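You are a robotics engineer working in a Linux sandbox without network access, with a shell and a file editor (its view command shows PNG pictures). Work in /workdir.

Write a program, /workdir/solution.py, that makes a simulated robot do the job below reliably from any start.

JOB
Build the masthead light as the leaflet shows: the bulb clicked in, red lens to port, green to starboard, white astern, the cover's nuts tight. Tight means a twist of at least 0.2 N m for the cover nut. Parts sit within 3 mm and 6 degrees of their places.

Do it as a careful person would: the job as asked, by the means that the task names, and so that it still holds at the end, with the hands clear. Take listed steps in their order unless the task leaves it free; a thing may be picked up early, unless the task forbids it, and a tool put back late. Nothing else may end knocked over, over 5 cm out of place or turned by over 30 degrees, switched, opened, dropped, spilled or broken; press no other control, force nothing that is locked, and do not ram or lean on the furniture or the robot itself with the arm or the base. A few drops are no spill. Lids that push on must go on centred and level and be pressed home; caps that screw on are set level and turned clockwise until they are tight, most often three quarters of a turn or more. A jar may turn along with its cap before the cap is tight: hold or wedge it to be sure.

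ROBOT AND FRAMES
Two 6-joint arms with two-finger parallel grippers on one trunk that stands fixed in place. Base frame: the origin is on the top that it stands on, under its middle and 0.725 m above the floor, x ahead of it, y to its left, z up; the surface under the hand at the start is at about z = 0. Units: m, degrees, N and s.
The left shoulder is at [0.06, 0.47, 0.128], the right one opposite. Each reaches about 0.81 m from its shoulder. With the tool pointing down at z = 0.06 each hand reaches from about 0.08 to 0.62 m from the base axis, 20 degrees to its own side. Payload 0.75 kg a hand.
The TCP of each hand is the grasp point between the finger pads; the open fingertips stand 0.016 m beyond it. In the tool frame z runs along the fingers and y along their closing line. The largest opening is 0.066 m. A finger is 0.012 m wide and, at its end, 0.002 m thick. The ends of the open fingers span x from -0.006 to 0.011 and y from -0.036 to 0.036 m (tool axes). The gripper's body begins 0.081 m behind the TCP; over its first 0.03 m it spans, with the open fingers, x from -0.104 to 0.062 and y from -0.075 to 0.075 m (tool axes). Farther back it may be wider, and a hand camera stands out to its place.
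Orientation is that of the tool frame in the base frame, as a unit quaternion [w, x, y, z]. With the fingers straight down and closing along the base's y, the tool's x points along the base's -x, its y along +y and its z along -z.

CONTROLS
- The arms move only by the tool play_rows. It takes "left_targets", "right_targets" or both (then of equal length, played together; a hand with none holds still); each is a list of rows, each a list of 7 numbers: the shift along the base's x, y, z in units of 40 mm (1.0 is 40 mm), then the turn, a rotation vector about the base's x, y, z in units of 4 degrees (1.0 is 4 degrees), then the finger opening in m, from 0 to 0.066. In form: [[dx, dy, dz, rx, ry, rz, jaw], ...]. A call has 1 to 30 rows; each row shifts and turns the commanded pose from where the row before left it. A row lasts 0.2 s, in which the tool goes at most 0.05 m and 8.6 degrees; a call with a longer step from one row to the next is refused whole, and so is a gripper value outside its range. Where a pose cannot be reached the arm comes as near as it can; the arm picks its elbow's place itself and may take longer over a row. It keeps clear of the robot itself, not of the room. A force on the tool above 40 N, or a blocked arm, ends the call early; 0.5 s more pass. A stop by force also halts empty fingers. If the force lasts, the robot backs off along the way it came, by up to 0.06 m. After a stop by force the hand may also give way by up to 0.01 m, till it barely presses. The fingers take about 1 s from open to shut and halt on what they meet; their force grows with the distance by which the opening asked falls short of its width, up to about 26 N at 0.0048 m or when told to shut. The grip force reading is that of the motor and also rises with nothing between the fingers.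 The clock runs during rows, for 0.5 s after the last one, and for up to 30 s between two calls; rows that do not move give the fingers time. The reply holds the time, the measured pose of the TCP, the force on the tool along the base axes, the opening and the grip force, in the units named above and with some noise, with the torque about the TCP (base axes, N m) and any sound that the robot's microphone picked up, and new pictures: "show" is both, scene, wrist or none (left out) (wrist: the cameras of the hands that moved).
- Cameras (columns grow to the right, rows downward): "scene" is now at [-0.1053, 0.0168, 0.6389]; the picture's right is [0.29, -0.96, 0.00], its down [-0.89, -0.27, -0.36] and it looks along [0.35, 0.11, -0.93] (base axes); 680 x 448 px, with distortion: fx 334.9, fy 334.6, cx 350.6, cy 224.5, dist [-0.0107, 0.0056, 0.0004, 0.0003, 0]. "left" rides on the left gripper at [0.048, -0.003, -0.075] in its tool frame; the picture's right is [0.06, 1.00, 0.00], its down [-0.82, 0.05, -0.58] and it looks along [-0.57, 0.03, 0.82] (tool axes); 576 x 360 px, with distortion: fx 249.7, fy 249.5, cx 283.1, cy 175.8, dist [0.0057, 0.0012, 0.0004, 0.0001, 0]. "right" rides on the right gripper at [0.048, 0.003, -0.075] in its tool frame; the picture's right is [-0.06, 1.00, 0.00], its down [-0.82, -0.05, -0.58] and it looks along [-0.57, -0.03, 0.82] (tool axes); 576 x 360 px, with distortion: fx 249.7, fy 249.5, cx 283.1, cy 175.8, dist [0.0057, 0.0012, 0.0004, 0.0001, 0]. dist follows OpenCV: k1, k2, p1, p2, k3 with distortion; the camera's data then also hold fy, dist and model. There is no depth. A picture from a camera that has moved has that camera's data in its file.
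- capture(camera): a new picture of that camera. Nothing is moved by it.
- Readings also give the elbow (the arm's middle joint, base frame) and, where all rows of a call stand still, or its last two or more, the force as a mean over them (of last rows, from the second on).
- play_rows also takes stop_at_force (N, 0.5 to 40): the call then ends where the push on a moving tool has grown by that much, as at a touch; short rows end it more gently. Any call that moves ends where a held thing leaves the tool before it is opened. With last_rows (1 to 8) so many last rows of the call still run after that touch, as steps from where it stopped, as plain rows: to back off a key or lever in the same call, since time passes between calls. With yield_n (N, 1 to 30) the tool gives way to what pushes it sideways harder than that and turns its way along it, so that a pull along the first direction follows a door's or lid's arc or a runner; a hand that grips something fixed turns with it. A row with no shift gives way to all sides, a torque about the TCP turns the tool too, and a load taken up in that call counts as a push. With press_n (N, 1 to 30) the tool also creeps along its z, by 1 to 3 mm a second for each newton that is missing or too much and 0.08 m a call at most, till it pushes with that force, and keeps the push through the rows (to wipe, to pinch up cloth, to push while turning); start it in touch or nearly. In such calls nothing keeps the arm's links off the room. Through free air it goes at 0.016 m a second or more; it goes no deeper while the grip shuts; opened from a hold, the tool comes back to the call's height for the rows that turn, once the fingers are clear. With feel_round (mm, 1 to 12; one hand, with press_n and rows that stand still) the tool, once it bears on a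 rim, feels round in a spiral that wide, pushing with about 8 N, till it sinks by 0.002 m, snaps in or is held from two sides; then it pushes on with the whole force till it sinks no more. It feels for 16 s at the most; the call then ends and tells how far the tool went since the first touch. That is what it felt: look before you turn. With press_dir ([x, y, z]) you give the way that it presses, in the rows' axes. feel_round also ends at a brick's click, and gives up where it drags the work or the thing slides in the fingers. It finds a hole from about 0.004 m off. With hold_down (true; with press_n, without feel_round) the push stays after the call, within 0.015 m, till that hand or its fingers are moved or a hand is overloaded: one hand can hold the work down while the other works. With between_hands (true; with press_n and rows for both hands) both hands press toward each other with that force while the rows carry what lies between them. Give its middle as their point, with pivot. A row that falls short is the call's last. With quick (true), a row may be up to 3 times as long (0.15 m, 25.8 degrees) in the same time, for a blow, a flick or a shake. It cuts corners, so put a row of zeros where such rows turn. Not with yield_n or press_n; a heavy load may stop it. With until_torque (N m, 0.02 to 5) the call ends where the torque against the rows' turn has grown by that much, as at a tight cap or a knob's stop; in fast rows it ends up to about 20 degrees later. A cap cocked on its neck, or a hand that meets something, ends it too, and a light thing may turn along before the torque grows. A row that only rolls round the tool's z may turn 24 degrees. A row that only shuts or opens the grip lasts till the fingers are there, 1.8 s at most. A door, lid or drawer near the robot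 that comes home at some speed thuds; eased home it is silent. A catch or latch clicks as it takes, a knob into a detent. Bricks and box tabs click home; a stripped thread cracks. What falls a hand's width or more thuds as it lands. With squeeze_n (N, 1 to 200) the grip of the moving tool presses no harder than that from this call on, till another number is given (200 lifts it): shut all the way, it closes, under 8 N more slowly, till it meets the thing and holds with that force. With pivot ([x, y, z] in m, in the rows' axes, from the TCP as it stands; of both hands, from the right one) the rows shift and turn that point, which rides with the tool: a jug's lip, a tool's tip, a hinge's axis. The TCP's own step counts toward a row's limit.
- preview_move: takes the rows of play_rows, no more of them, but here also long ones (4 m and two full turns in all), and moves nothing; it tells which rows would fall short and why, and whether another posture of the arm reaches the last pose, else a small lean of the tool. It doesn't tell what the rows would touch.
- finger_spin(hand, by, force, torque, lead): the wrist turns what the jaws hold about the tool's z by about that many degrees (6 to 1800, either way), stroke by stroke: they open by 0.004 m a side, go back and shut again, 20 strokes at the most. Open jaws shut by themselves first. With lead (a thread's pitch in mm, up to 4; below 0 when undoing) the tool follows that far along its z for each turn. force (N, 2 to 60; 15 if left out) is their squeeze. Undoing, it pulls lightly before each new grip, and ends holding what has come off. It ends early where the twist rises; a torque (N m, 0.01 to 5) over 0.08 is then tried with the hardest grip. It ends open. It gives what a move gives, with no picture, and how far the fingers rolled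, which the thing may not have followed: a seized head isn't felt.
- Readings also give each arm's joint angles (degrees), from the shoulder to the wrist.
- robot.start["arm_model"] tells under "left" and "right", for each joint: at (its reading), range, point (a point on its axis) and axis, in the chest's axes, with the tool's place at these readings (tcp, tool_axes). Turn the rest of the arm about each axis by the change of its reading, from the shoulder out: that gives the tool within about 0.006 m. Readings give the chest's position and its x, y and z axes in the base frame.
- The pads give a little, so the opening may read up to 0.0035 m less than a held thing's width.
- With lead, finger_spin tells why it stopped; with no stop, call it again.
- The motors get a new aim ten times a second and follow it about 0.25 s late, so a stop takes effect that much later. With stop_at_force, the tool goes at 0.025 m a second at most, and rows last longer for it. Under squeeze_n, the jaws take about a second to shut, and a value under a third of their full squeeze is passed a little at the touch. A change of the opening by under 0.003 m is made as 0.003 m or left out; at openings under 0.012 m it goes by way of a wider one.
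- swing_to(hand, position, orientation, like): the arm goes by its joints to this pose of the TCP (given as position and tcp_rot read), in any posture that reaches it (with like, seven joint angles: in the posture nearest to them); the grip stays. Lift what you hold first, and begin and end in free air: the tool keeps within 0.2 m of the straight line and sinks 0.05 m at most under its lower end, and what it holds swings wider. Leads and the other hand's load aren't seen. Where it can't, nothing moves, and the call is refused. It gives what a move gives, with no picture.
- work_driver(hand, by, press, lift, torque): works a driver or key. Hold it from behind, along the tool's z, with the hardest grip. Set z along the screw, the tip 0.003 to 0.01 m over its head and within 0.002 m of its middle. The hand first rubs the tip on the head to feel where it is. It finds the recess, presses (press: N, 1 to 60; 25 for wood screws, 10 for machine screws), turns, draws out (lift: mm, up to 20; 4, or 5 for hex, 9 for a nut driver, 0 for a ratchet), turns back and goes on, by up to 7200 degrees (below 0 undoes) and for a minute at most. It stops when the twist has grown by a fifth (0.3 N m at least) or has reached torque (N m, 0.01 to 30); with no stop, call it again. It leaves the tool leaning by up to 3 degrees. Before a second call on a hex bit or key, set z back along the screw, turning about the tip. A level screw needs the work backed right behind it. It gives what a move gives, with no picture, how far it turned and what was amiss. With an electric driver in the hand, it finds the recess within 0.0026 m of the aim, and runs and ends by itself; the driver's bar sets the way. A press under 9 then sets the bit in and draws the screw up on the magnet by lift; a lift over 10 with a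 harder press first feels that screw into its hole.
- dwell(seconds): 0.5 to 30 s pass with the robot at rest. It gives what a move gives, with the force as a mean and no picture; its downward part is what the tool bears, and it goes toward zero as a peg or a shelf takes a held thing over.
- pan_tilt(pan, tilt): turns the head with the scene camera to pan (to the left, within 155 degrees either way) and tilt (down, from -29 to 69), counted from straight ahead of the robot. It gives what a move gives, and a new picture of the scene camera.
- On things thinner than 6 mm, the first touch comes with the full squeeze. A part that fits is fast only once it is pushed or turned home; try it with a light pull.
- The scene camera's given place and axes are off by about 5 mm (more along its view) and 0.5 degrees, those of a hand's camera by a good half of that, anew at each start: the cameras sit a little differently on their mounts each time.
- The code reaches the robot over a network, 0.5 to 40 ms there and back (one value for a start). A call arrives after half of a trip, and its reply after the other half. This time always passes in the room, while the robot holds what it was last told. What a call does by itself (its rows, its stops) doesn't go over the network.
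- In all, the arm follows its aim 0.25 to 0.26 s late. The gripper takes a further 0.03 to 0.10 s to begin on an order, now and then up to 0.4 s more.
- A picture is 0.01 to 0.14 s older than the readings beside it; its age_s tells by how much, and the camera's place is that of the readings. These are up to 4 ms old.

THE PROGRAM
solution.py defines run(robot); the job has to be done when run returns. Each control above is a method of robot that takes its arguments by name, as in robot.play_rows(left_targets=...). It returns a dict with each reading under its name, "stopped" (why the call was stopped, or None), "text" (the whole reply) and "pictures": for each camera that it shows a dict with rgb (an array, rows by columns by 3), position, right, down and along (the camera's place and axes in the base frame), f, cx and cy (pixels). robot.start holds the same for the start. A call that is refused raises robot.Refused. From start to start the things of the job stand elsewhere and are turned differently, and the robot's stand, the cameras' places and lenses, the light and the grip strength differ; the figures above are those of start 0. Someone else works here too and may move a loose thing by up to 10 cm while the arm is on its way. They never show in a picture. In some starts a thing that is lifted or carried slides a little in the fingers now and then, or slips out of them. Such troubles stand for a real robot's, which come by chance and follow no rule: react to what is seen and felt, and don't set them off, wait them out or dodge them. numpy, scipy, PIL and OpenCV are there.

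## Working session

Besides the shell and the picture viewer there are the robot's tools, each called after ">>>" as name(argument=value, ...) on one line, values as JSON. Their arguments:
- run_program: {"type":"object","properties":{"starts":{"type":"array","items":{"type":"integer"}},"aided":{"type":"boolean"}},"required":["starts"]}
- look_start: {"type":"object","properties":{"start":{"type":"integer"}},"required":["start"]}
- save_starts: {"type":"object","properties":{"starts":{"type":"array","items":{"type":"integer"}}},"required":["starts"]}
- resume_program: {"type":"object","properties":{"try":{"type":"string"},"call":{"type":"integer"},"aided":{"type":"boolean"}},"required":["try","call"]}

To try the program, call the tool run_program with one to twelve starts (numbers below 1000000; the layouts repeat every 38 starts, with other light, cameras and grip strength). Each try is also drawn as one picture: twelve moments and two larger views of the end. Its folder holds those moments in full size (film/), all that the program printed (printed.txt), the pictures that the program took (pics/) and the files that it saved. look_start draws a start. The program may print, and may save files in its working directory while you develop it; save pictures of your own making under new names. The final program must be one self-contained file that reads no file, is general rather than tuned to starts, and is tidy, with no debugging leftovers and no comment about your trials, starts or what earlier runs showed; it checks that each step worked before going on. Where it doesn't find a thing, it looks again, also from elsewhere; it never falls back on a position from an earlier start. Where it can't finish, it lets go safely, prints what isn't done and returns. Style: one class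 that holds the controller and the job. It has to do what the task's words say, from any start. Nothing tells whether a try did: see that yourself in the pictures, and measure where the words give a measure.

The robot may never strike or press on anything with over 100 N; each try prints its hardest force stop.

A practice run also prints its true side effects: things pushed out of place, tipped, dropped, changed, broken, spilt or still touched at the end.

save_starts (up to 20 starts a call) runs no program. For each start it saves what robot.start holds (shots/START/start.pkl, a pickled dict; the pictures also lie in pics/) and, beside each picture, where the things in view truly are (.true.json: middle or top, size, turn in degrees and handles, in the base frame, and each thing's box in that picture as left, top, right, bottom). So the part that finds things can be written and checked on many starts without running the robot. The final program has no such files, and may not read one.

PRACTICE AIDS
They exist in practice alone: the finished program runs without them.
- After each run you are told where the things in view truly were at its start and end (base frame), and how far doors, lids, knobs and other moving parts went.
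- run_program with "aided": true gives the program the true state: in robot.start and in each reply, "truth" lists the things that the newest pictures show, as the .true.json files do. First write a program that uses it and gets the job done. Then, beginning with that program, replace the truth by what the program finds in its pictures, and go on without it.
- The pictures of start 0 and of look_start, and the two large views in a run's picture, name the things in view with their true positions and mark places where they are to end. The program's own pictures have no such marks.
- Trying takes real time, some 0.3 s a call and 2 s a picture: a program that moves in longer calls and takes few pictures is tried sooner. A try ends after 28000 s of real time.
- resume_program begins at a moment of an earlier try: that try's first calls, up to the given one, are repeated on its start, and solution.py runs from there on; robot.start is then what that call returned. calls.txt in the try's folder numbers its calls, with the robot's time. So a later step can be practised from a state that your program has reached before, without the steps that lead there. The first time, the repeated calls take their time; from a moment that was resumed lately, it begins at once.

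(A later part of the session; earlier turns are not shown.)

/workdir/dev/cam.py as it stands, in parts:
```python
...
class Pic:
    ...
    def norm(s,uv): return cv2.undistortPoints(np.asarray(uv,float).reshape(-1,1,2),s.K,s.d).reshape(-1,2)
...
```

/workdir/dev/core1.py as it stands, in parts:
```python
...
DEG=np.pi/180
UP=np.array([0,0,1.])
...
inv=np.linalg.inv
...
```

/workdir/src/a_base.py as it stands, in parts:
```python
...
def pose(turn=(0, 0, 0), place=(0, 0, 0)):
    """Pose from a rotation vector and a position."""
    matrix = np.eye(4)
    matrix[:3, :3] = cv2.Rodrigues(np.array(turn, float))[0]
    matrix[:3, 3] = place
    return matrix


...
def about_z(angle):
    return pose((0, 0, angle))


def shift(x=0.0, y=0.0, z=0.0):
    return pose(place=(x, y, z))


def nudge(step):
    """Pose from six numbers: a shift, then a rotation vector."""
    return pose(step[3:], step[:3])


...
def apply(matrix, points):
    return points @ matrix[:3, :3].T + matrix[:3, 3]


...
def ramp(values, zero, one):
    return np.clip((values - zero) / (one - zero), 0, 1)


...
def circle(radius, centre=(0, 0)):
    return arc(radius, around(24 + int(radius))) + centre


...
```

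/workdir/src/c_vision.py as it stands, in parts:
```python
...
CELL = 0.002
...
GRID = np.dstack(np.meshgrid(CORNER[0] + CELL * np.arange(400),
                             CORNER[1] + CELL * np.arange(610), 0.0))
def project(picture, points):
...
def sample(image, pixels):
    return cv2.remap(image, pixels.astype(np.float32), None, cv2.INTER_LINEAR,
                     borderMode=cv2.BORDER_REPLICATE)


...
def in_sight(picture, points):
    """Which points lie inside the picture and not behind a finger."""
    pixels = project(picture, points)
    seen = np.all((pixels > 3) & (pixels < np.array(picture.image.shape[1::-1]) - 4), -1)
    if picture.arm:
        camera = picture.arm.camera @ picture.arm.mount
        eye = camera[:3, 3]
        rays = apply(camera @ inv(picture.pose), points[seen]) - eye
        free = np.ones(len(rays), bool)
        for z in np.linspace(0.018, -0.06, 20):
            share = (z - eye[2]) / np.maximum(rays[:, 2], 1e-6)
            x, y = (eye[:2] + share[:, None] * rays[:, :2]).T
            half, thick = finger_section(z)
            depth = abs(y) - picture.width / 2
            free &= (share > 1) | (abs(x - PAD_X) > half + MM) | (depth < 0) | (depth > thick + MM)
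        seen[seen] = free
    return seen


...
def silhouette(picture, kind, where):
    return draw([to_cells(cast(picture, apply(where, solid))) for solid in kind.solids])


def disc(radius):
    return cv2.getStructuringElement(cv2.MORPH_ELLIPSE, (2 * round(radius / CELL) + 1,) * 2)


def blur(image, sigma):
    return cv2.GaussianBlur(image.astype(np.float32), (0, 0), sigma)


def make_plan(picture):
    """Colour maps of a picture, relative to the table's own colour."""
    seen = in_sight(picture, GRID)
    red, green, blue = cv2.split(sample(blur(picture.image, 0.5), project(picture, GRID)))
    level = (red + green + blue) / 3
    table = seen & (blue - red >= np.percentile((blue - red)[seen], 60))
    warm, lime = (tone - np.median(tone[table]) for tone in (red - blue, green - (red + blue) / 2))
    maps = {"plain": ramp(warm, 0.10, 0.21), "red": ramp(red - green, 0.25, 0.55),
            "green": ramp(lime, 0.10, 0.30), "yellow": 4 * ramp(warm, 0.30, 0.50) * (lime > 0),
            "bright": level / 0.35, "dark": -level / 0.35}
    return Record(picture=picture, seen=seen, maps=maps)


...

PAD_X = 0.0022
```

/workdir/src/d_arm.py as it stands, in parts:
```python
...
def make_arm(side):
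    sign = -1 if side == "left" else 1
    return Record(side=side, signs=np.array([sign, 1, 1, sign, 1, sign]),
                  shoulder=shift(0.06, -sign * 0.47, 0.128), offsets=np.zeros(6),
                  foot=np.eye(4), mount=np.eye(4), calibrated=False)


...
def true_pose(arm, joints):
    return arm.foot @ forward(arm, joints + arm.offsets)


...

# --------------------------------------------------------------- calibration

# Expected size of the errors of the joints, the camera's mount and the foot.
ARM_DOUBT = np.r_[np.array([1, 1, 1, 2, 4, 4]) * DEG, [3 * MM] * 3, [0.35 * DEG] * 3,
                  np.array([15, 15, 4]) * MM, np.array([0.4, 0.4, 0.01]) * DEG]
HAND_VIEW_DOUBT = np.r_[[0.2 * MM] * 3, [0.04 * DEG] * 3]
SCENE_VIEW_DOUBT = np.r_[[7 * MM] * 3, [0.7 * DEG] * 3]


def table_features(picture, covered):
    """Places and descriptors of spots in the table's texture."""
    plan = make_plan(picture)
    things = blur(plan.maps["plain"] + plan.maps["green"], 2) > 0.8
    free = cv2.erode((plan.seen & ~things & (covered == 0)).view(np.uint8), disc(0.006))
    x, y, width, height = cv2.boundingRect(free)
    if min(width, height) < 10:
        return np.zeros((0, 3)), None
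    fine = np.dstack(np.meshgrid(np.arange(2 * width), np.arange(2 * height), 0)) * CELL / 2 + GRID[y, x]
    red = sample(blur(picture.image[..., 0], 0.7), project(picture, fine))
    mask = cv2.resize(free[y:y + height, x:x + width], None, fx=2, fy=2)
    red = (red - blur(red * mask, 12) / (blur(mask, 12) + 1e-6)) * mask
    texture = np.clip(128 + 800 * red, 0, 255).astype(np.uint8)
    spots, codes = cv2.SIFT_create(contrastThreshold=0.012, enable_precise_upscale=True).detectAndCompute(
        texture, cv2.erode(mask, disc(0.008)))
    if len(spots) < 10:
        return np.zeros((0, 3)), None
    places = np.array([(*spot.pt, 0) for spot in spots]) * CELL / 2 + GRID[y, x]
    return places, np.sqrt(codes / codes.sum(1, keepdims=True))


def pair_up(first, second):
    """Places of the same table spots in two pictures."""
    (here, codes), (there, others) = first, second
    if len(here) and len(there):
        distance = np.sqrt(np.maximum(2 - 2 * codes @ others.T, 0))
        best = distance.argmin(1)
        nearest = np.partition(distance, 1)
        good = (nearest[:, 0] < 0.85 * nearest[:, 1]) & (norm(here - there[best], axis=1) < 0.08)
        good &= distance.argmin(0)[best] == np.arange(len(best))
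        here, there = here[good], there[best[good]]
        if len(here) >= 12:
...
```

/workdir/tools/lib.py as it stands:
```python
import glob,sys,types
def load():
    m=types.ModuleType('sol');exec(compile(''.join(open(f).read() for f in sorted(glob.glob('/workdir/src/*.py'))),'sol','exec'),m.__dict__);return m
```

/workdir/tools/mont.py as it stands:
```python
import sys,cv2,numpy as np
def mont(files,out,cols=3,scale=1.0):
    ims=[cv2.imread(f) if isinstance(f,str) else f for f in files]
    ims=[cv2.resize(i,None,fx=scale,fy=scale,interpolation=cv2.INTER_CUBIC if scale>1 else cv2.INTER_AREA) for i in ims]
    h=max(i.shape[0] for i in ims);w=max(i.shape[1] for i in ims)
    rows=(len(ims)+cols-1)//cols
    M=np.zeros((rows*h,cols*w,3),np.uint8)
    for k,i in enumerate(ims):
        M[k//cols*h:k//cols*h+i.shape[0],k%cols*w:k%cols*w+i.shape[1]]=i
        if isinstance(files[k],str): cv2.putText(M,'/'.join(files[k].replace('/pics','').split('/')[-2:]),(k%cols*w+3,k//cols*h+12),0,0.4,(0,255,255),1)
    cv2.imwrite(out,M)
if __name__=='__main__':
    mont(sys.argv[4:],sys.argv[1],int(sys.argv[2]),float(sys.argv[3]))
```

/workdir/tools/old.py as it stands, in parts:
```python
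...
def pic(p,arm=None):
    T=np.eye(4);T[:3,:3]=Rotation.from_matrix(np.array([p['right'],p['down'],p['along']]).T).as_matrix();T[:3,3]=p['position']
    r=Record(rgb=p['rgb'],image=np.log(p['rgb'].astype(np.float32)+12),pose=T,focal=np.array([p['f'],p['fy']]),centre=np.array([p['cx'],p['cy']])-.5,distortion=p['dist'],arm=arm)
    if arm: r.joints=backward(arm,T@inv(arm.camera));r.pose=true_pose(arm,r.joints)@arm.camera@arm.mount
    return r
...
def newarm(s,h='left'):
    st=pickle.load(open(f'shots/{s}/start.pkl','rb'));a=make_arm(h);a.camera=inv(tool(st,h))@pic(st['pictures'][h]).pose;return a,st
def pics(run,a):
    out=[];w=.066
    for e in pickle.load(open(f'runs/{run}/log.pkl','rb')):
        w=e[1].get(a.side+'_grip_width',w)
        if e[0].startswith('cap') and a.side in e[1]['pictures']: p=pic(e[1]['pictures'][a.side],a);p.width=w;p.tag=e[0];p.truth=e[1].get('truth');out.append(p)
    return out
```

```bash
cd /workdir && python - <<'E'
s=open('/workdir/src/c_vision.py').read()
s=s.replace('''
PAD_X = 0.0022
''','''

def visible_edges(solids, eye):
    """The ends of those edges of solids that face an eye."""
    edges = []
    for low, high in solids:
        ahead = np.roll(low, -1, 0) - low
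        facing = np.sum(np.cross(ahead, UP) * (eye - low), 1) > 0
        edges.append(np.stack([high, high + ahead], 1)[facing | (eye[2] > high[0, 2])])
        if high[0, 2] > low[0, 2]:
            edges.append(np.stack([low, low + ahead], 1)[facing | (eye[2] < low[0, 2])])
            edges.append(np.stack([low, high], 1)[facing != np.roll(facing, 1)])
    return np.vstack(edges)


def edge_gaps(picture, edges, where, span):
    """For points along edges: pixels to the nearest edge in the picture, that
    edge's strength, and how the pixels change when the pose is nudged."""
    counts = np.ceil(norm(edges[:, 1] - edges[:, 0], axis=1) / (2 * MM)).astype(int)
    shares = np.concatenate([(np.arange(count) + 0.5) / count for count in counts])
    ends = np.repeat(edges, counts, 0)
    along = ends[:, 1] - ends[:, 0]
    points = ends[:, 0] + shares[:, None] * along
    pixels = project(picture, apply(where, points))
    normals = (project(picture, apply(where, points + 0.01 * along)) - pixels)[:, ::-1] * (1, -1)
    normals /= norm(normals, axis=1, keepdims=True) + 1e-12
    slopes = np.array([np.sum((project(picture, apply(where @ nudge(step), points)) - pixels) * normals, 1)
                       for step in 1e-5 * np.eye(6)]).T / 1e-5
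    steps = np.arange(-round(4 * span) - 4, round(4 * span) + 5) / 2
    across = pixels[:, None] + steps[:, None] * normals[:, None]
    profile = sum(sample(picture.image, across + side * normals[:, None, ::-1] * (1, -1)) for side in (-1, 0, 1)) / 3
    strength = 2 * norm(ndimage.gaussian_filter1d(profile, 1.2, axis=1, order=1), axis=2)
    before, middle, after = strength[:, :-2], strength[:, 1:-1], strength[:, 2:]
    merit = (middle >= np.maximum(before, after)) * middle * np.exp(-0.5 * (steps[1:-1] / span) ** 2)
    best = np.arange(len(points)), merit.argmax(1)
    fraction = (before - after)[best] / np.minimum((before - 2 * middle + after)[best], -1e-6) / 4
    seen = in_sight(picture, apply(where, points))
    return (steps[1:-1][best[1]] + fraction)[seen], ramp(middle[best], 0.02, 0.08)[seen], slopes[seen]


def fit(pictures, edges_from, where, doubt, span):
    """Nudges a pose till its edges lie on those in the pictures.

    edges_from gives the edges that an eye sees, doubt the expected size of the
    nudge, span that of the gaps in pixels. Returns the pose and the share of
    the edges that were found.
    """
    scaled = np.zeros(6)
    for reach in np.r_[np.geomspace(span, 1.2, 7), 1.2]:
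        now = where @ nudge(scaled * doubt)
        found = [edge_gaps(picture, edges_from(apply(inv(now), picture.pose[:3, 3])), now, reach)
                 for picture in pictures]
        gaps, strength, slopes = (np.concatenate(column) for column in zip(*found))
        slopes = slopes * doubt
        for _ in range(4):
            weight = strength / (1 + (gaps / (0.6 * reach)) ** 2) ** 2 / reach ** 2
            step = np.linalg.solve(slopes.T * weight @ slopes + np.eye(6), slopes.T * weight @ gaps - scaled)
            scaled, gaps = scaled + step, gaps - slopes @ step
    return where @ nudge(scaled * doubt), np.sum(strength * (abs(gaps) < 1)) / max(len(gaps), 20)

PAD_X = 0.0022
''')
open('/workdir/src/c_vision.py','w').write(s)
E
cat > tools/fing.py <<'E'
import sys;sys.path.insert(0,'tools')
from old import *
from scipy.optimize import least_squares
D=[]
for s in range(40):
    for h in('left','right'):
        a,st=newarm(s,h);p=pic(st['pictures'][h]);p.pose=np.eye(4);p.width=st[h+'_grip_width'];D.append([a.camera,[p]])
a,st=newarm(0)
for p in pics('010_start0',a): p.pose=np.eye(4);p.arm=None;D[0][1].append(p)
a,st=newarm(38)
for p in pics('005_start38',a):
    if p.width<.06: p.pose=np.eye(4);p.arm=None;D[76][1].append(p)
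print([p.width for p in D[0][1]+D[76][1]],set(d[1][0].width for d in D))
def E(m,w):
    one=np.array([[(m[0],m[1],14),(m[2],m[3],-20)],[(m[4],m[5],14),(m[6],m[7],-35)],[(7,m[8],m[9]),(-2,m[8],m[9])]])*MM+(0,w/2,0)
    return np.r_[one,one*(1,-1,1)]
m=np.array([9,2,24,16,-4,0,-25,0,0,16.])
W=[inv(d[0]) for d in D];doubt=np.r_[[2*MM]*3,[.3*DEG]*3]
for it in range(6):
    obs=[];sup=[]
    for k,(C,P) in enumerate(D):
        W[k],su=fit(P[:1],lambda eye:E(m,P[0].width),inv(C),doubt,14);sup.append(su)
        for p in P:
            for j,e in enumerate(E(m,p.width)):
                g,st_,_=edge_gaps(p,e[None],W[k],[10,5,2,1.5,1.5,1.5][it]);n=int(np.ceil(norm(e[1]-e[0])/.002));X=apply(W[k],e[0]+((np.arange(n)+.5)/n)[:,None]*(e[1]-e[0]));u=project(p,X[in_sight(p,X)])
                if len(u)<3: continue
                nn=(u[-1]-u[0])[::-1]*(1,-1);nn/=norm(nn);u=(u+g[:,None]*nn)[st_>.9]
                if len(u)<3: continue
                K=np.array([[p.focal[0],0,p.centre[0]],[0,p.focal[1],p.centre[1]],[0,0,1]])
                r=cv2.undistortPoints(u[:,None],K,np.array(p.distortion,float))[:,0];obs+=[(k,j,p.width,*x) for x in r]
    O=np.array(obs);ki=O[:,0].astype(int);ji=O[:,1].astype(int)
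    def res(x):
        e=E(x[:10],0)[ji];e[...,1]+=(np.where(ji<3,1,-1)*O[:,2]/2)[:,None]
        T=np.array([inv(d[0]@nudge(v*doubt)) for d,v in zip(D,x[10:].reshape(-1,6))])[ki];c=np.einsum('nij,npj->npi',T[:,:3,:3],e)+T[:,None,:3,3]
        l=np.cross(c[:,0],c[:,1]);return ((l[:,:2]*O[:,3:]).sum(1)+l[:,2])/norm(l[:,:2],axis=1)*250
    x=np.r_[m,np.zeros(6*len(D))]
    for tol in (10,3,1,.5,.4):
        r=res(x);J=np.zeros((len(r),len(x)))
        for i in range(10): J[:,i]=(res(x+1e-4*np.eye(len(x))[i])-r)/1e-4
        for i in range(6): d=np.zeros(len(x));d[10+i::6]=1e-4;J[np.arange(len(r)),10+6*ki+i]=(res(x+d)-r)/1e-4
        w=1/(1+(r/tol)**2)**2/.5**2;pr=np.r_[np.zeros(10),np.ones(len(x)-10)];x-=np.linalg.solve(J.T*w@J+np.diag(pr+1e-6),J.T@(w*r)+pr*x)
    m=x[:10];v=x[10:].reshape(-1,6)*[2,2,2,.3,.3,.3];print(m,'%.3f'%np.median(abs(r)),np.percentile(sup,[0,10,50]))
print(v.std(0),abs(v).max(0),v[0],v[76],v[::2].mean(0),v[1::2].mean(0),sep='\n')
E
python tools/fing.py
```

```text
[0.0659, 0.0659, 0.045, 0.0241, 0.004, 0.066, 0.05, 0.035, 0.022, 0.012, 0.0] {0.0659, 0.066, 0.0661}
[  7.48 -23.01  22.43 -58.52 -10.24   3.66  -4.33  -4.33   0.78  19.9 ] 3.146 [0.12 0.18 0.26]
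[   7.3  -103.75   22.24  -87.19   -3.82    1.    -10.1    -0.01    0.07   16.43] 0.165 [0.2  0.32 0.47]
[   7.21 -109.93   22.28  -88.13   -2.11    0.16  -14.52    2.34   -0.02   15.94] 0.137 [0.33 0.51 0.61]
[   7.19 -110.72   22.39  -86.14   -1.78    0.1   -16.64    3.53    0.05   15.9 ] 0.122 [0.33 0.52 0.64]
[   7.25 -110.43   22.54  -84.9    -1.82    0.15  -18.22    4.38    0.07   15.94] 0.125 [0.3  0.53 0.64]
[   7.26 -110.52   22.65  -83.18   -2.      0.2   -19.21    4.85    0.13   16.32] 0.125 [0.31 0.53 0.65]
[1.54 1.5  2.51 0.21 0.25 0.23]
[3.69 3.93 5.91 0.88 0.65 0.58]
[-0.56  0.74 -0.45  0.56 -0.19 -0.27]
[ 1.39  0.83  1.71  0.88 -0.52 -0.05]
[-0.35  0.15  0.31  0.02  0.02  0.02]
[ 0.19 -0.18 -0.32 -0.03  0.   -0.07]
```

```bash
cd /workdir && python - <<'E'
s=open('tools/fing.py').read()
s=s.replace("W=[inv(d[0])",'''p=D[0][1][0];T0=inv(D[0][0]@nudge(np.r_[np.array([-.8,.4,0])*MM,np.array([.53,-.3,-.23])*DEG]))
H=[(0,.066,250,149),(0,.066,0,205),(0,.004,348,155),(0,.004,210,210),(1,.066,256,177),(1,.066,141,450),(1,.004,352,183),(1,.004,306,450),(4,.066,458,188),(4,.066,545,450),(3,.066,468,163),(3,.066,720,247)]
def r0(x):
    o=[]
    for j,w,u,v in H:
        c=apply(T0,E(x,w)[j]);l=np.cross(*c);o.append((l[:2]@((np.array([u,v])/1.25-p.centre)/p.focal)+l[2])/norm(l[:2])*250)
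    return np.r_[o,(x-m)/10]
m=least_squares(r0,m).x;print(m,r0(m))
W=[inv(d[0])''').replace("range(6):\n    obs","range(4):\n    obs").replace("[10,5,2,1.5,1.5,1.5]","[2,2,1.5,1.5]").replace("(10,3,1,.5,.4)","(10,10,3,1,.5,.4)").replace("np.diag(pr+1e-6)","np.diag(pr+np.r_[np.full(10,1e8 if tol>1 else 1e-3),np.zeros(len(x)-10)])")
s+='''
sys.path.insert(0,'tools');from mont import mont
ims=[]
for k in list(np.argsort(sup)[:4])+[0,76]:
    p=D[k][1][0];im=(255*(p.rgb[...,::-1]/255.)**.6).astype(np.uint8).copy()
    for e in project(p,apply(W[k],E(m,p.width))): cv2.line(im,*[tuple(int(v) for v in q) for q in np.round(e)],(0,0,255))
    ims.append(im)
mont(ims,'view/m.png',3,1)
'''
open('tools/fing.py','w').write(s)
E
python tools/fing.py
```

```text
[0.0659, 0.0659, 0.045, 0.0241, 0.004, 0.066, 0.05, 0.035, 0.022, 0.012, 0.0] {0.0659, 0.066, 0.0661}
[  34.07   40.35   43.98   32.39 -369.8  -214.7  -214.74 -144.85    0.     16.  ] [  0.21  11.85   2.51   0.55 -25.07  15.29  26.75 -85.71 -26.3  -38.78   8.42   7.45   0.     0.     0.     0.     0.     0.     0.     0.     0.     0.  ]
[  33.81   40.12   44.06   33.15 -369.8  -214.7  -214.74 -144.85   -0.01   15.72] 0.218 [0.1  0.23 0.34]
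[  33.33   38.95   44.04   33.33 -369.8  -214.7  -214.74 -144.85   -0.01   15.67] 0.199 [0.13 0.24 0.35]
[  32.84   37.17   43.85   32.93 -369.8  -214.7  -214.74 -144.85   -0.     15.6 ] 0.195 [0.1  0.22 0.35]
[  32.71   36.92   43.42   31.76 -369.8  -214.7  -214.74 -144.85    0.     15.56] 0.215 [0.15 0.22 0.35]
[1.12 0.85 1.1  0.03 0.05 0.05]
[3.07 2.99 2.52 0.12 0.15 0.21]
[-0.84  0.02 -0.21  0.01 -0.1  -0.07]
[ 1.4  -0.38  0.39  0.04  0.02 -0.15]
[-0.13 -0.06 -0.02  0.01 -0.01 -0.  ]
[ 0.14  0.05  0.02 -0.    0.    0.01]
```

View /workdir/view/m.png

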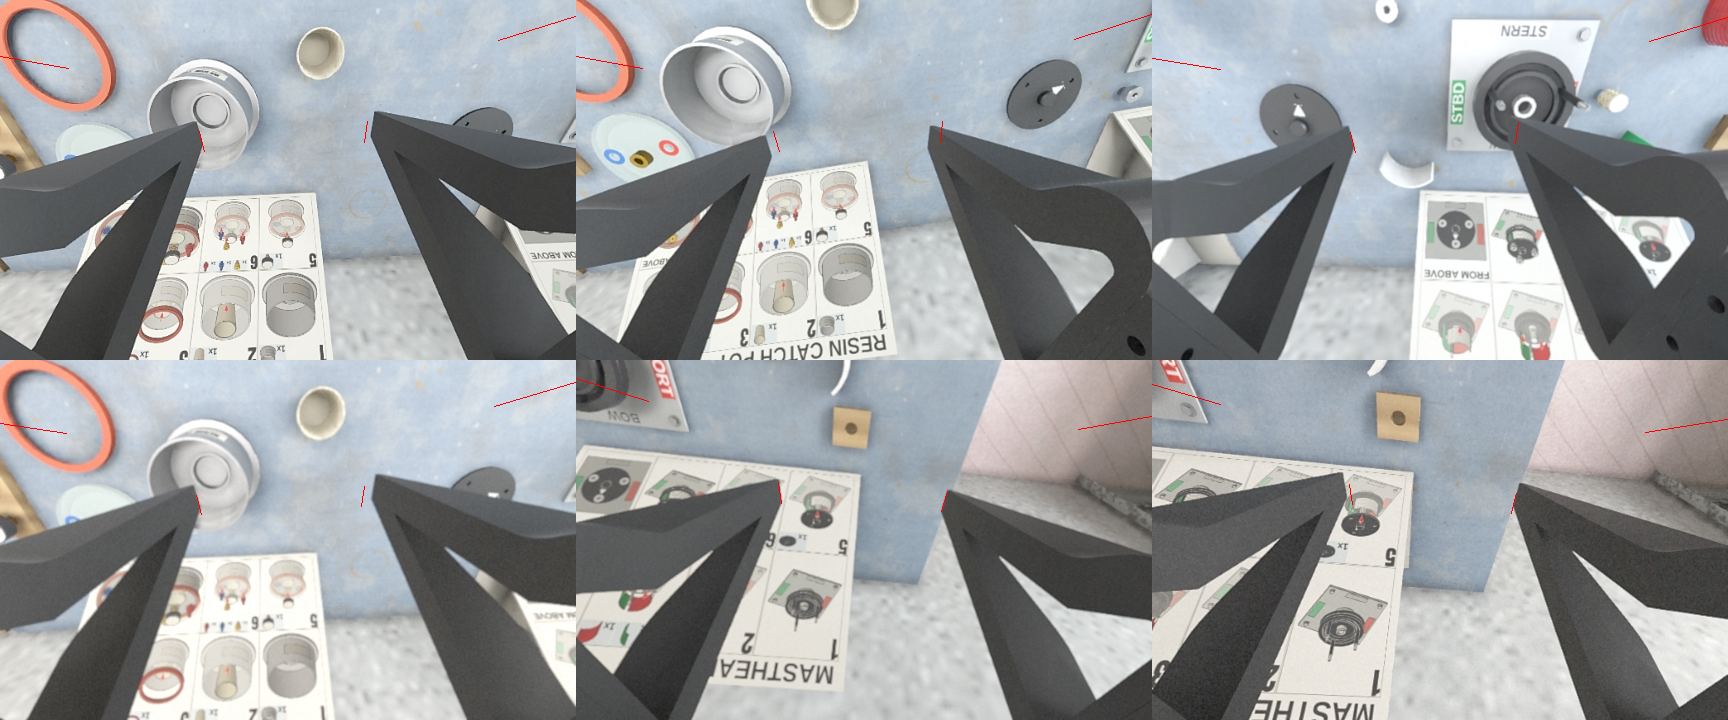

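```bash
cd /workdir && sed -i 's/E(x,w)\[j\])/E(x,w)[(j+3)%6])/' tools/fing.py && python tools/fing.py
```

```text
[0.0659, 0.0659, 0.045, 0.0241, 0.004, 0.066, 0.05, 0.035, 0.022, 0.012, 0.0] {0.0659, 0.066, 0.0661}
[  7.81   4.47  14.22  20.69  -1.88   0.41 -20.49   5.68   0.    16.  ] [ 0.52  1.02  0.03 -0.09  0.66  2.61 -0.14 -0.54  0.39  2.35  0.58  0.99  0.    0.    0.    0.    0.    0.    0.    0.    0.    0.  ]
[  8.79   3.37  15.84  17.45  -1.75   0.22 -19.35   5.07   0.04  15.74] 0.077 [0.64 0.86 0.9 ]
[  8.79   3.38  15.82  17.54  -1.87   0.21 -19.51   5.09   0.06  15.95] 0.074 [0.68 0.96 0.99]
[  8.79   3.39  15.81  17.55  -1.86   0.21 -19.52   5.1    0.05  15.95] 0.074 [0.69 0.96 1.  ]
[  8.79   3.41  15.82  17.55  -1.87   0.22 -19.52   5.1    0.05  15.96] 0.074 [0.49 0.96 1.  ]
[1.78 1.64 3.25 0.18 0.21 0.19]
[4.24 3.96 7.05 0.67 0.54 0.47]
[-0.87  0.3  -0.17  0.67 -0.01 -0.37]
[1.04 1.53 3.9  0.08 0.34 0.04]
[-0.75 -0.15  0.23  0.04  0.12  0.  ]
[ 0.49  0.09 -0.27 -0.05 -0.19  0.02]
```

```bash
cd /workdir && python - <<'E'
s=open('src/d_arm.py').read()
s=s[:s.index('# --------------------------------------------------------------- calibration')]+'''# --------------------------------------------------------------- calibration

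def doubts(shifts, turns):
    """Expected size of a pose's error, from mm and degrees."""
    return np.r_[np.ones(3) * shifts * MM, np.ones(3) * turns * DEG]


# Errors of the joints, of the camera's mount and of the arm's foot.
ARM_DOUBT = np.r_[np.array([1, 1, 1, 2, 4, 4]) * DEG, doubts(0.4, 0.2), doubts((15, 15, 4), (0.4, 0.4, 0))]
FINGER_EDGES = np.array([[(8.8, 3.4, 14), (15.8, 17.55, -20)], [(-1.87, 0.2, 14), (-19.5, 5.1, -35)],
                         [(7, 0.05, 15.95), (-2, 0.05, 15.95)]]) * MM


def camera_on_hand(arm, pictures):
    """The camera's pose on the tool, from the fingers' outline in its pictures."""
    average = Record(**vars(pictures[0]))
    average.image = np.mean([picture.image for picture in pictures], 0)
    average.pose, average.arm = np.eye(4), None
    finger = FINGER_EDGES + (0, average.width / 2, 0)
    return inv(fit([average], lambda eye: np.r_[finger, finger * (1, -1, 1)],
                   inv(arm.told_camera), doubts(3, 0.3), 16)[0])


def table_texture(picture, light):
    """The mottling of the bare table in a picture's plan; zero elsewhere."""
    plan = make_plan(picture)
    things = (blur(plan.maps["plain"] + plan.maps["green"], 1) > 0.8) | (silhouette(picture, LIGHT, light) > 0)
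    bare = cv2.erode((plan.seen & ~things).view(np.uint8), disc(0.006))
    near, wide = (blur(plan.maps["warm"] * bare, sigma) / (blur(bare, sigma) + 1e-6) for sigma in (0.8, 4))
    return np.clip(near - wide, -0.04, 0.04) * bare


def pair_up(first, second, half, reach):
    """Places of the same patches of table in two textures; sizes in cells."""
    size = 2 * half + 1
    shared = cv2.blur(((first != 0) & (second != 0)).astype(np.float32), (size, size)) > 0.75
    pairs = []
    for y, x in (np.argwhere(shared[::half, ::half]) * half).tolist():
        score = cv2.matchTemplate(cv2.getRectSubPix(second, (size + 2 * reach,) * 2, (x, y)),
                                  cv2.getRectSubPix(first, (size, size), (x, y)), cv2.TM_CCORR_NORMED)
        _, best, _, (i, j) = cv2.minMaxLoc(score)
        if best > 0.6 and 0 < min(i, j) and max(i, j) < 2 * reach:
            before, after = np.array([[score[j, i + side], score[j + side, i]] for side in (-1, 1)])
            peak = (i, j) + 0.5 * (before - after) / (before + after - 2 * best - 1e-9)
            pairs.append([GRID[y, x], GRID[y, x] + np.r_[peak - reach, 0] * CELL])
    return np.reshape(pairs, (-1, 2, 3))


def adjust(arm, views, pairs, scene_pose, scene_doubt):
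    """Fits an arm's errors and the views' poses so that paired places coincide.

    The last view is the scene's. Returns how many pairs agree in each view.
    """
    index = np.repeat(list(pairs), [len(places) for places in pairs.values()], axis=0)
    start = np.array([view.pose for view in views])[index]
    rays = np.einsum("npji,npj->npi", start[..., :3, :3], np.vstack(list(pairs.values())) - start[..., :3, 3])

    def poses(errors):
        arm.offsets = errors[:6]
        arm.foot = arm.shoulder @ nudge(errors[12:18]) @ inv(arm.shoulder)
        camera = arm.camera @ nudge(errors[6:12])
        cameras = [true_pose(arm, view.joints) @ camera for view in views[:-1]] + [scene_pose]
        return np.array([view @ nudge(own) for view, own in zip(cameras, errors[18:].reshape(-1, 6))])

    def gaps(errors):
        cameras = poses(errors)[index]
        sight = np.einsum("npij,npj->npi", cameras[..., :3, :3], rays)
        places = cameras[..., :2, 3] - sight[..., :2] * cameras[..., 2:3, 3] / sight[..., 2:]
        return (places[:, 0] - places[:, 1]) / (0.001 * norm(cameras[..., 2:3, 3], axis=1))

    doubt = np.r_[ARM_DOUBT, np.tile(doubts(0.15, 0.03), len(views) - 1), scene_doubt]
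    scaled, unit = np.zeros(len(doubt)), np.eye(len(doubt))
    for tolerance in (60, 15, 5, 2, 1, 1):
        gap = gaps(scaled * doubt)
        weight = 1 / np.sqrt(1 + (norm(gap, axis=1, keepdims=True) / tolerance) ** 2)
        slopes = np.array([((gaps((scaled + 1e-3 * step) * doubt) - gap) * weight).ravel() / 1e-3 for step in unit])
        scaled -= np.linalg.solve(slopes @ slopes.T + unit, slopes @ (gap * weight).ravel() + scaled)
    errors = scaled * doubt
    agree = norm(gaps(errors), axis=1) < 2
    for view, fitted in zip(views, poses(errors)):
        view.pose = fitted
    arm.camera = arm.camera @ nudge(errors[6:12])
    arm.dbg = (errors, np.sqrt(np.diag(inv(slopes @ slopes.T + unit))) * doubt, np.median(norm(gap, axis=1)))  #DBG
    return np.bincount(index[agree].ravel(), minlength=len(views))


def calibrate(arm, pictures, scene, scene_doubt, light):
    """Finds an arm's errors from pictures of the table; tells whether it could."""
    views, scene_pose = pictures + [scene], scene.pose
    camera = camera_on_hand(arm, pictures)
    for half, reach in ((16, 28), (10, 3)):
        arm.camera = camera
        textures = [table_texture(view, light) for view in views]
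        pairs = {(i, j): pair_up(textures[i], textures[j], half, reach)
                 for i, j in combinations(range(len(views)), 2)}
        counts = adjust(arm, views, pairs, scene_pose, scene_doubt)
        print(counts, sum(map(len, pairs.values())), 'median %.2f' % arm.dbg[2])  #DBG
    return np.median(counts) > 40 and counts[-1] > 20
'''
s=s.replace("foot=np.eye(4), mount=np.eye(4), ","foot=np.eye(4), ")
open('src/d_arm.py','w').write(s)
s=open('src/c_vision.py').read()
s=s.replace("""        camera = picture.arm.camera @ picture.arm.mount
        eye = camera[:3, 3]
        rays = apply(camera @""","""        eye = picture.arm.camera[:3, 3]
        rays = apply(picture.arm.camera @""").replace('maps = {"plain"','maps = {"warm": warm, "plain"')
open('src/c_vision.py','w').write(s)
s=open('tools/old.py').read()
s=s.replace("T@inv(arm.camera)","T@inv(arm.told_camera)").replace("@arm.mount","").replace("a.camera=inv","a.camera=a.told_camera=inv")
open('tools/old.py','w').write(s)
E
python - <<'E'
import sys;sys.path.insert(0,'tools')
from old import *
for s in (0,38):
  for sel in (slice(0,51,5),slice(1,51,5),slice(2,51,5),slice(0,51,2)):
    a,st=newarm(s);P=[p for p in pics(f'005_start{s}',a) if p.width>.06]
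    sc=pic(st['pictures']['scene']);t0=time.time()
    n=calibrate(a,P[sel],sc,doubts(7,.7),shift(.28,.1));x,sd,m=a.dbg;u=np.r_[[DEG]*6,[MM]*3,[DEG]*3,[MM]*3,[DEG]*3]
    print('  ',x[:18]/u,x[-6:]/u[-6:],n,'%.1fs'%(time.time()-t0))
  print(' sd',sd[:18]/u,x[18:-6].reshape(-1,6).std(0)/u[-6:]);pickle.dump(a,open(f'/tmp/arm{s}.pkl','wb'))
E
```

```text
[ 13  10  80   6 115 112 119  24  12  13 146] 495 median 1.33
[128  74 289  48 409 396 412 199  77  87 899] 2167 median 1.23
   [-0.15  0.55 -0.8   0.11 -3.11  2.55 -0.43  0.49  0.19  0.3  -0.15 -0.   -9.68 -2.97 -1.77 -0.01 -0.35  0.  ] [ 0.   -4.02 -4.27  0.08 -0.02  0.24] True 4.3s
[  4 158  59   8 162 177 172  73   6 133] 834 median 1.68
[ 78 610 233 175 595 575 577 494  68 955] 3846 median 1.68
   [ 0.05  0.42 -0.34 -0.1  -3.54  2.72 -0.33  0.26  0.53  0.3  -0.19 -0.05 -9.67 -1.54  1.88  0.04 -0.09  0.  ] [ 0.3  -4.25 -5.1   0.04 -0.17  0.26] True 4.1s
[ 11 121  33   2 130 136 119   5   1  80] 514 median 1.49
[ 65 480 191 105 470 506 518  72  27 794] 2534 median 1.43
   [ -0.14   0.58  -0.56   0.08  -3.39   2.48  -0.2    0.9   -0.02   0.28  -0.18  -0.08 -10.02  -2.19  -0.29   0.01  -0.27   0.  ] [ 0.19 -3.77 -3.54  0.1  -0.1   0.25] True 3.7s
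[ 35  22  44 378 331 139  75 105  16  17 405 411 389 424 423 428 378 234 270 397  12   3   1 401] 4620 median 1.68
[ 198  146  277 1376 1398  575  458  303  303  143 1301 1312 1265 1311 1332 1357 1403 1135 1298 1656  173   52    6 2686] 19841 median 1.80
   [ 0.24  0.48 -0.62  0.02 -3.28  2.52 -0.12  0.64  0.37  0.31 -0.18 -0.1  -8.53 -2.84 -0.41  0.05 -0.23  0.  ] [-0.04 -3.5  -3.59  0.05 -0.02  0.56] True 18.5s
 sd [0.37 0.05 0.04 0.02 0.04 0.19 0.16 0.14 0.18 0.01 0.11 0.15 6.78 6.4  0.34 0.04 0.03 0.  ] [0.18 0.2  0.16 0.03 0.03 0.02]
[ 16  11  69   9  90  77  94  17  11  13 121] 453 median 1.60
[ 85  53 255  49 354 323 370 214  70  54 927] 2160 median 1.38
   [  0.05   0.48  -0.74   0.12  -3.05   2.64  -0.09  -0.05  -0.14   0.12  -0.07  -0.03 -14.05  -0.78  -3.43  -0.1   -0.43   0.  ] [ 0.12  1.27  8.05 -0.33  0.12  0.19] True 4.3s
[  6 120  51  14 114 136 123  64   6 110] 729 median 1.94
[  60  472  219  132  443  443  430  463   64 1070] 3785 median 2.00
   [  0.27   0.54  -0.53  -0.12  -3.44   2.83  -0.05  -0.23   0.21   0.1   -0.09  -0.06 -14.06   2.62   0.44  -0.01  -0.15   0.  ] [ 0.86  1.67  8.57 -0.29 -0.15  0.27] True 4.2s
[ 7 79 29  5 89 86 81  6  2 70] 444 median 1.94
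[ 58 338 190  86 326 328 385  98  17 822] 2464 median 1.84
   [  0.07   0.29  -0.42   0.06  -3.4    2.59  -0.09  -0.05   0.16   0.07  -0.09  -0.05 -14.28   0.8   -0.8    0.11  -0.23   0.  ] [ 0.47  1.4   8.3  -0.33 -0.03  0.28] True 3.8s
[ 28  14  46 329 267 133  55  71  22  11 332 312 310 315 342 345 293 199 248 327  16   3   0 302] 4214 median 1.95
[ 115  110  194 1040 1108  473  382  223  249  120  961  883  914  975  969  976 1029  941 1036 1305  147   31    5 2842] 19170 median 2.31
   [  0.35   0.56  -0.54   0.04  -3.36   2.63   0.08   0.15   0.31   0.16  -0.09  -0.09 -12.86   1.4   -0.77  -0.05  -0.33   0.  ] [ 0.57  2.17  8.95 -0.29  0.01  0.46] True 20.0s
 sd [0.36 0.05 0.05 0.02 0.04 0.19 0.16 0.14 0.18 0.01 0.11 0.15 6.79 6.39 0.35 0.04 0.03 0.  ] [0.17 0.19 0.16 0.03 0.03 0.03]
```

```bash
cd /workdir && sed -i 's/arm.camera @ nudge(errors\[6:12\])/nudge(errors[6:12]) @ arm.camera/; s/doubts(0.4, 0.2)/doubts(0.3, 0.3)/; s/(0.001 \* norm(cameras/(0.002 * norm(cameras/; s/(60, 15, 5, 2, 1, 1)/(30, 10, 3, 1.5, 1.5)/' src/d_arm.py && python - <<'E'
import sys;sys.path.insert(0,'tools')
from old import *
from mont import mont
a=pickle.load(open('/tmp/arm0.pkl','rb'));P=pics('007_start0',a);ims=[]
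def ortho(p,T,half,res=.0002,ax=(0,1)):
    g=np.arange(-half,half,res);u,v=np.meshgrid(g,-g);X=np.zeros(u.shape+(3,));X[...,ax[0]]=u;X[...,ax[1]]=v
    im=cv2.remap(p.rgb,project(p,apply(T,X)).astype(np.float32),None,cv2.INTER_CUBIC)[...,::-1];im=(255*(im/255.)**.6).astype(np.uint8).copy()
    for k in range(-50,55,5):
        for l in range(-50,55,5): cv2.circle(im,(int((k*MM+half)/res),int((l*MM+half)/res)),1 if k%10==0 and l%10==0 else 0,(0,0,255) if k and l else (0,255,0),-1)
    return im
for i,p in enumerate(P):
    t=[t for t in p.truth if t['name']=='light cover']
    if t and i in(3,4,8):
        t=t[0];W=shift(*t['centre'][:2],t['foot_top_z'][0])@about_z((t['yaw']+90)*DEG)
        F,s=fit([p],lambda e:visible_edges([COVER_DISC],e),W,doubts((5,5,0),0),12);print(i,t['centre'],t['yaw'],F[:3,3]*1e3,s);ims.append(ortho(p,F@shift(z=.006),.06))
mont(ims,'view/m.png',3,1)
E
```

```text
3 [0.127, -0.006, 0.01] -113.0 [130.31  -8.28   0.  ] 0.9019425
4 [0.127, -0.006, 0.01] -113.0 [130.19  -8.89   0.  ] 0.78213
8 [0.278, 0.1, 0.11] -90.0 [282.13  95.95 100.  ] 0.64705884
```

View /workdir/view/m.png

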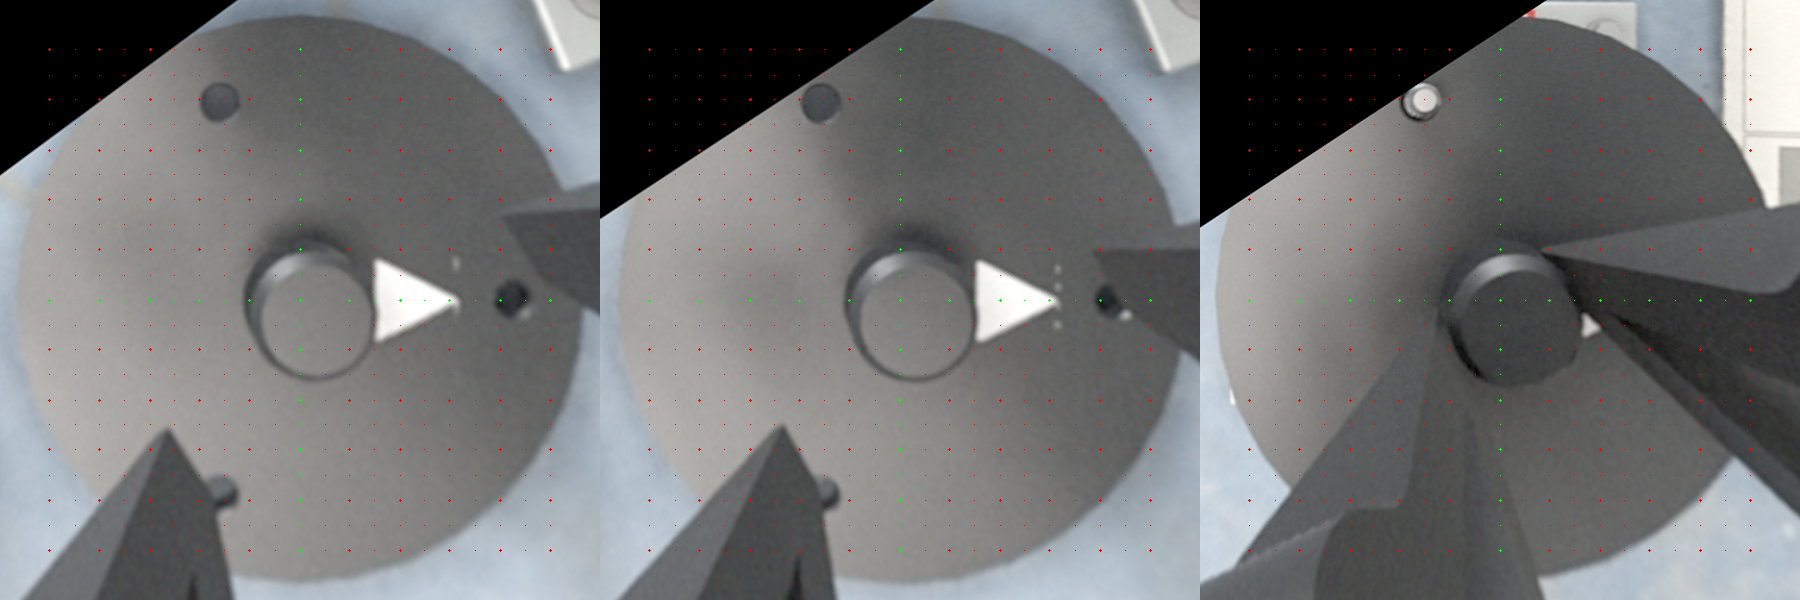

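```bash
cd /workdir && python - <<'E'
import sys;sys.path.insert(0,'tools')
from old import *
from mont import mont
def back(p,u,z):
    d=p.pose[:3,:3]@np.r_[(np.array(u)-p.centre)/p.focal,1];return (p.pose[:3,3]+d*(z-p.pose[2,3])/d[2])*1e3
a,st=newarm(1);p=pic(st['pictures']['scene'])
print(back(p,(303,94),.265),back(p,(447,108),.265),back(p,(299,190),0),back(p,(427,211),0))
for u in ((345,398),(392,403),(370,375)): print('post',back(p,u,0),back(p,u,.03))
for u in ((227,314),(219,289),(216,347),(185,282)): print('foot',back(p,u,.02))
ims=[]
for f,x,y,h in(('007_start0/pics/242_left',290,330,30),('006_start0/pics/062_left',302,313,30),('006_start0/pics/076_left',60,145,50),('007_start0/pics/297_left',285,155,50),('007_start0/pics/307_left',285,155,60),('006_start0/pics/032_left',287,140,60),('006_start0/pics/068_left',490,165,50),('006_start0/pics/127_left',295,290,40)):
    i=cv2.getRectSubPix(cv2.imread(f'runs/{f}.png'),(2*h,2*h),(x,y))[::-1,::-1];ims.append(cv2.resize(i,(360,360),interpolation=cv2.INTER_CUBIC))
mont(ims,'view/m.png',4,1)
E
```

```text
[703.77 355.05 265.  ] [719.7  -65.74 265.  ] [565.05 355.18   0.  ] [569.33 -74.57   0.  ]
post [10.79 52.04  0.  ] [ 6.54 50.53 30.  ]
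post [ 24.6  -41.15   0.  ] [ 19.72 -38.44  30.  ]
post [63.75 11.16  0.  ] [57.1 11.5 30. ]
foot [106.83 361.05  20.  ]
foot [160.18 412.97  20.  ]
foot [ 34.27 346.64  20.  ]
foot [157.36 506.73  20.  ]
```

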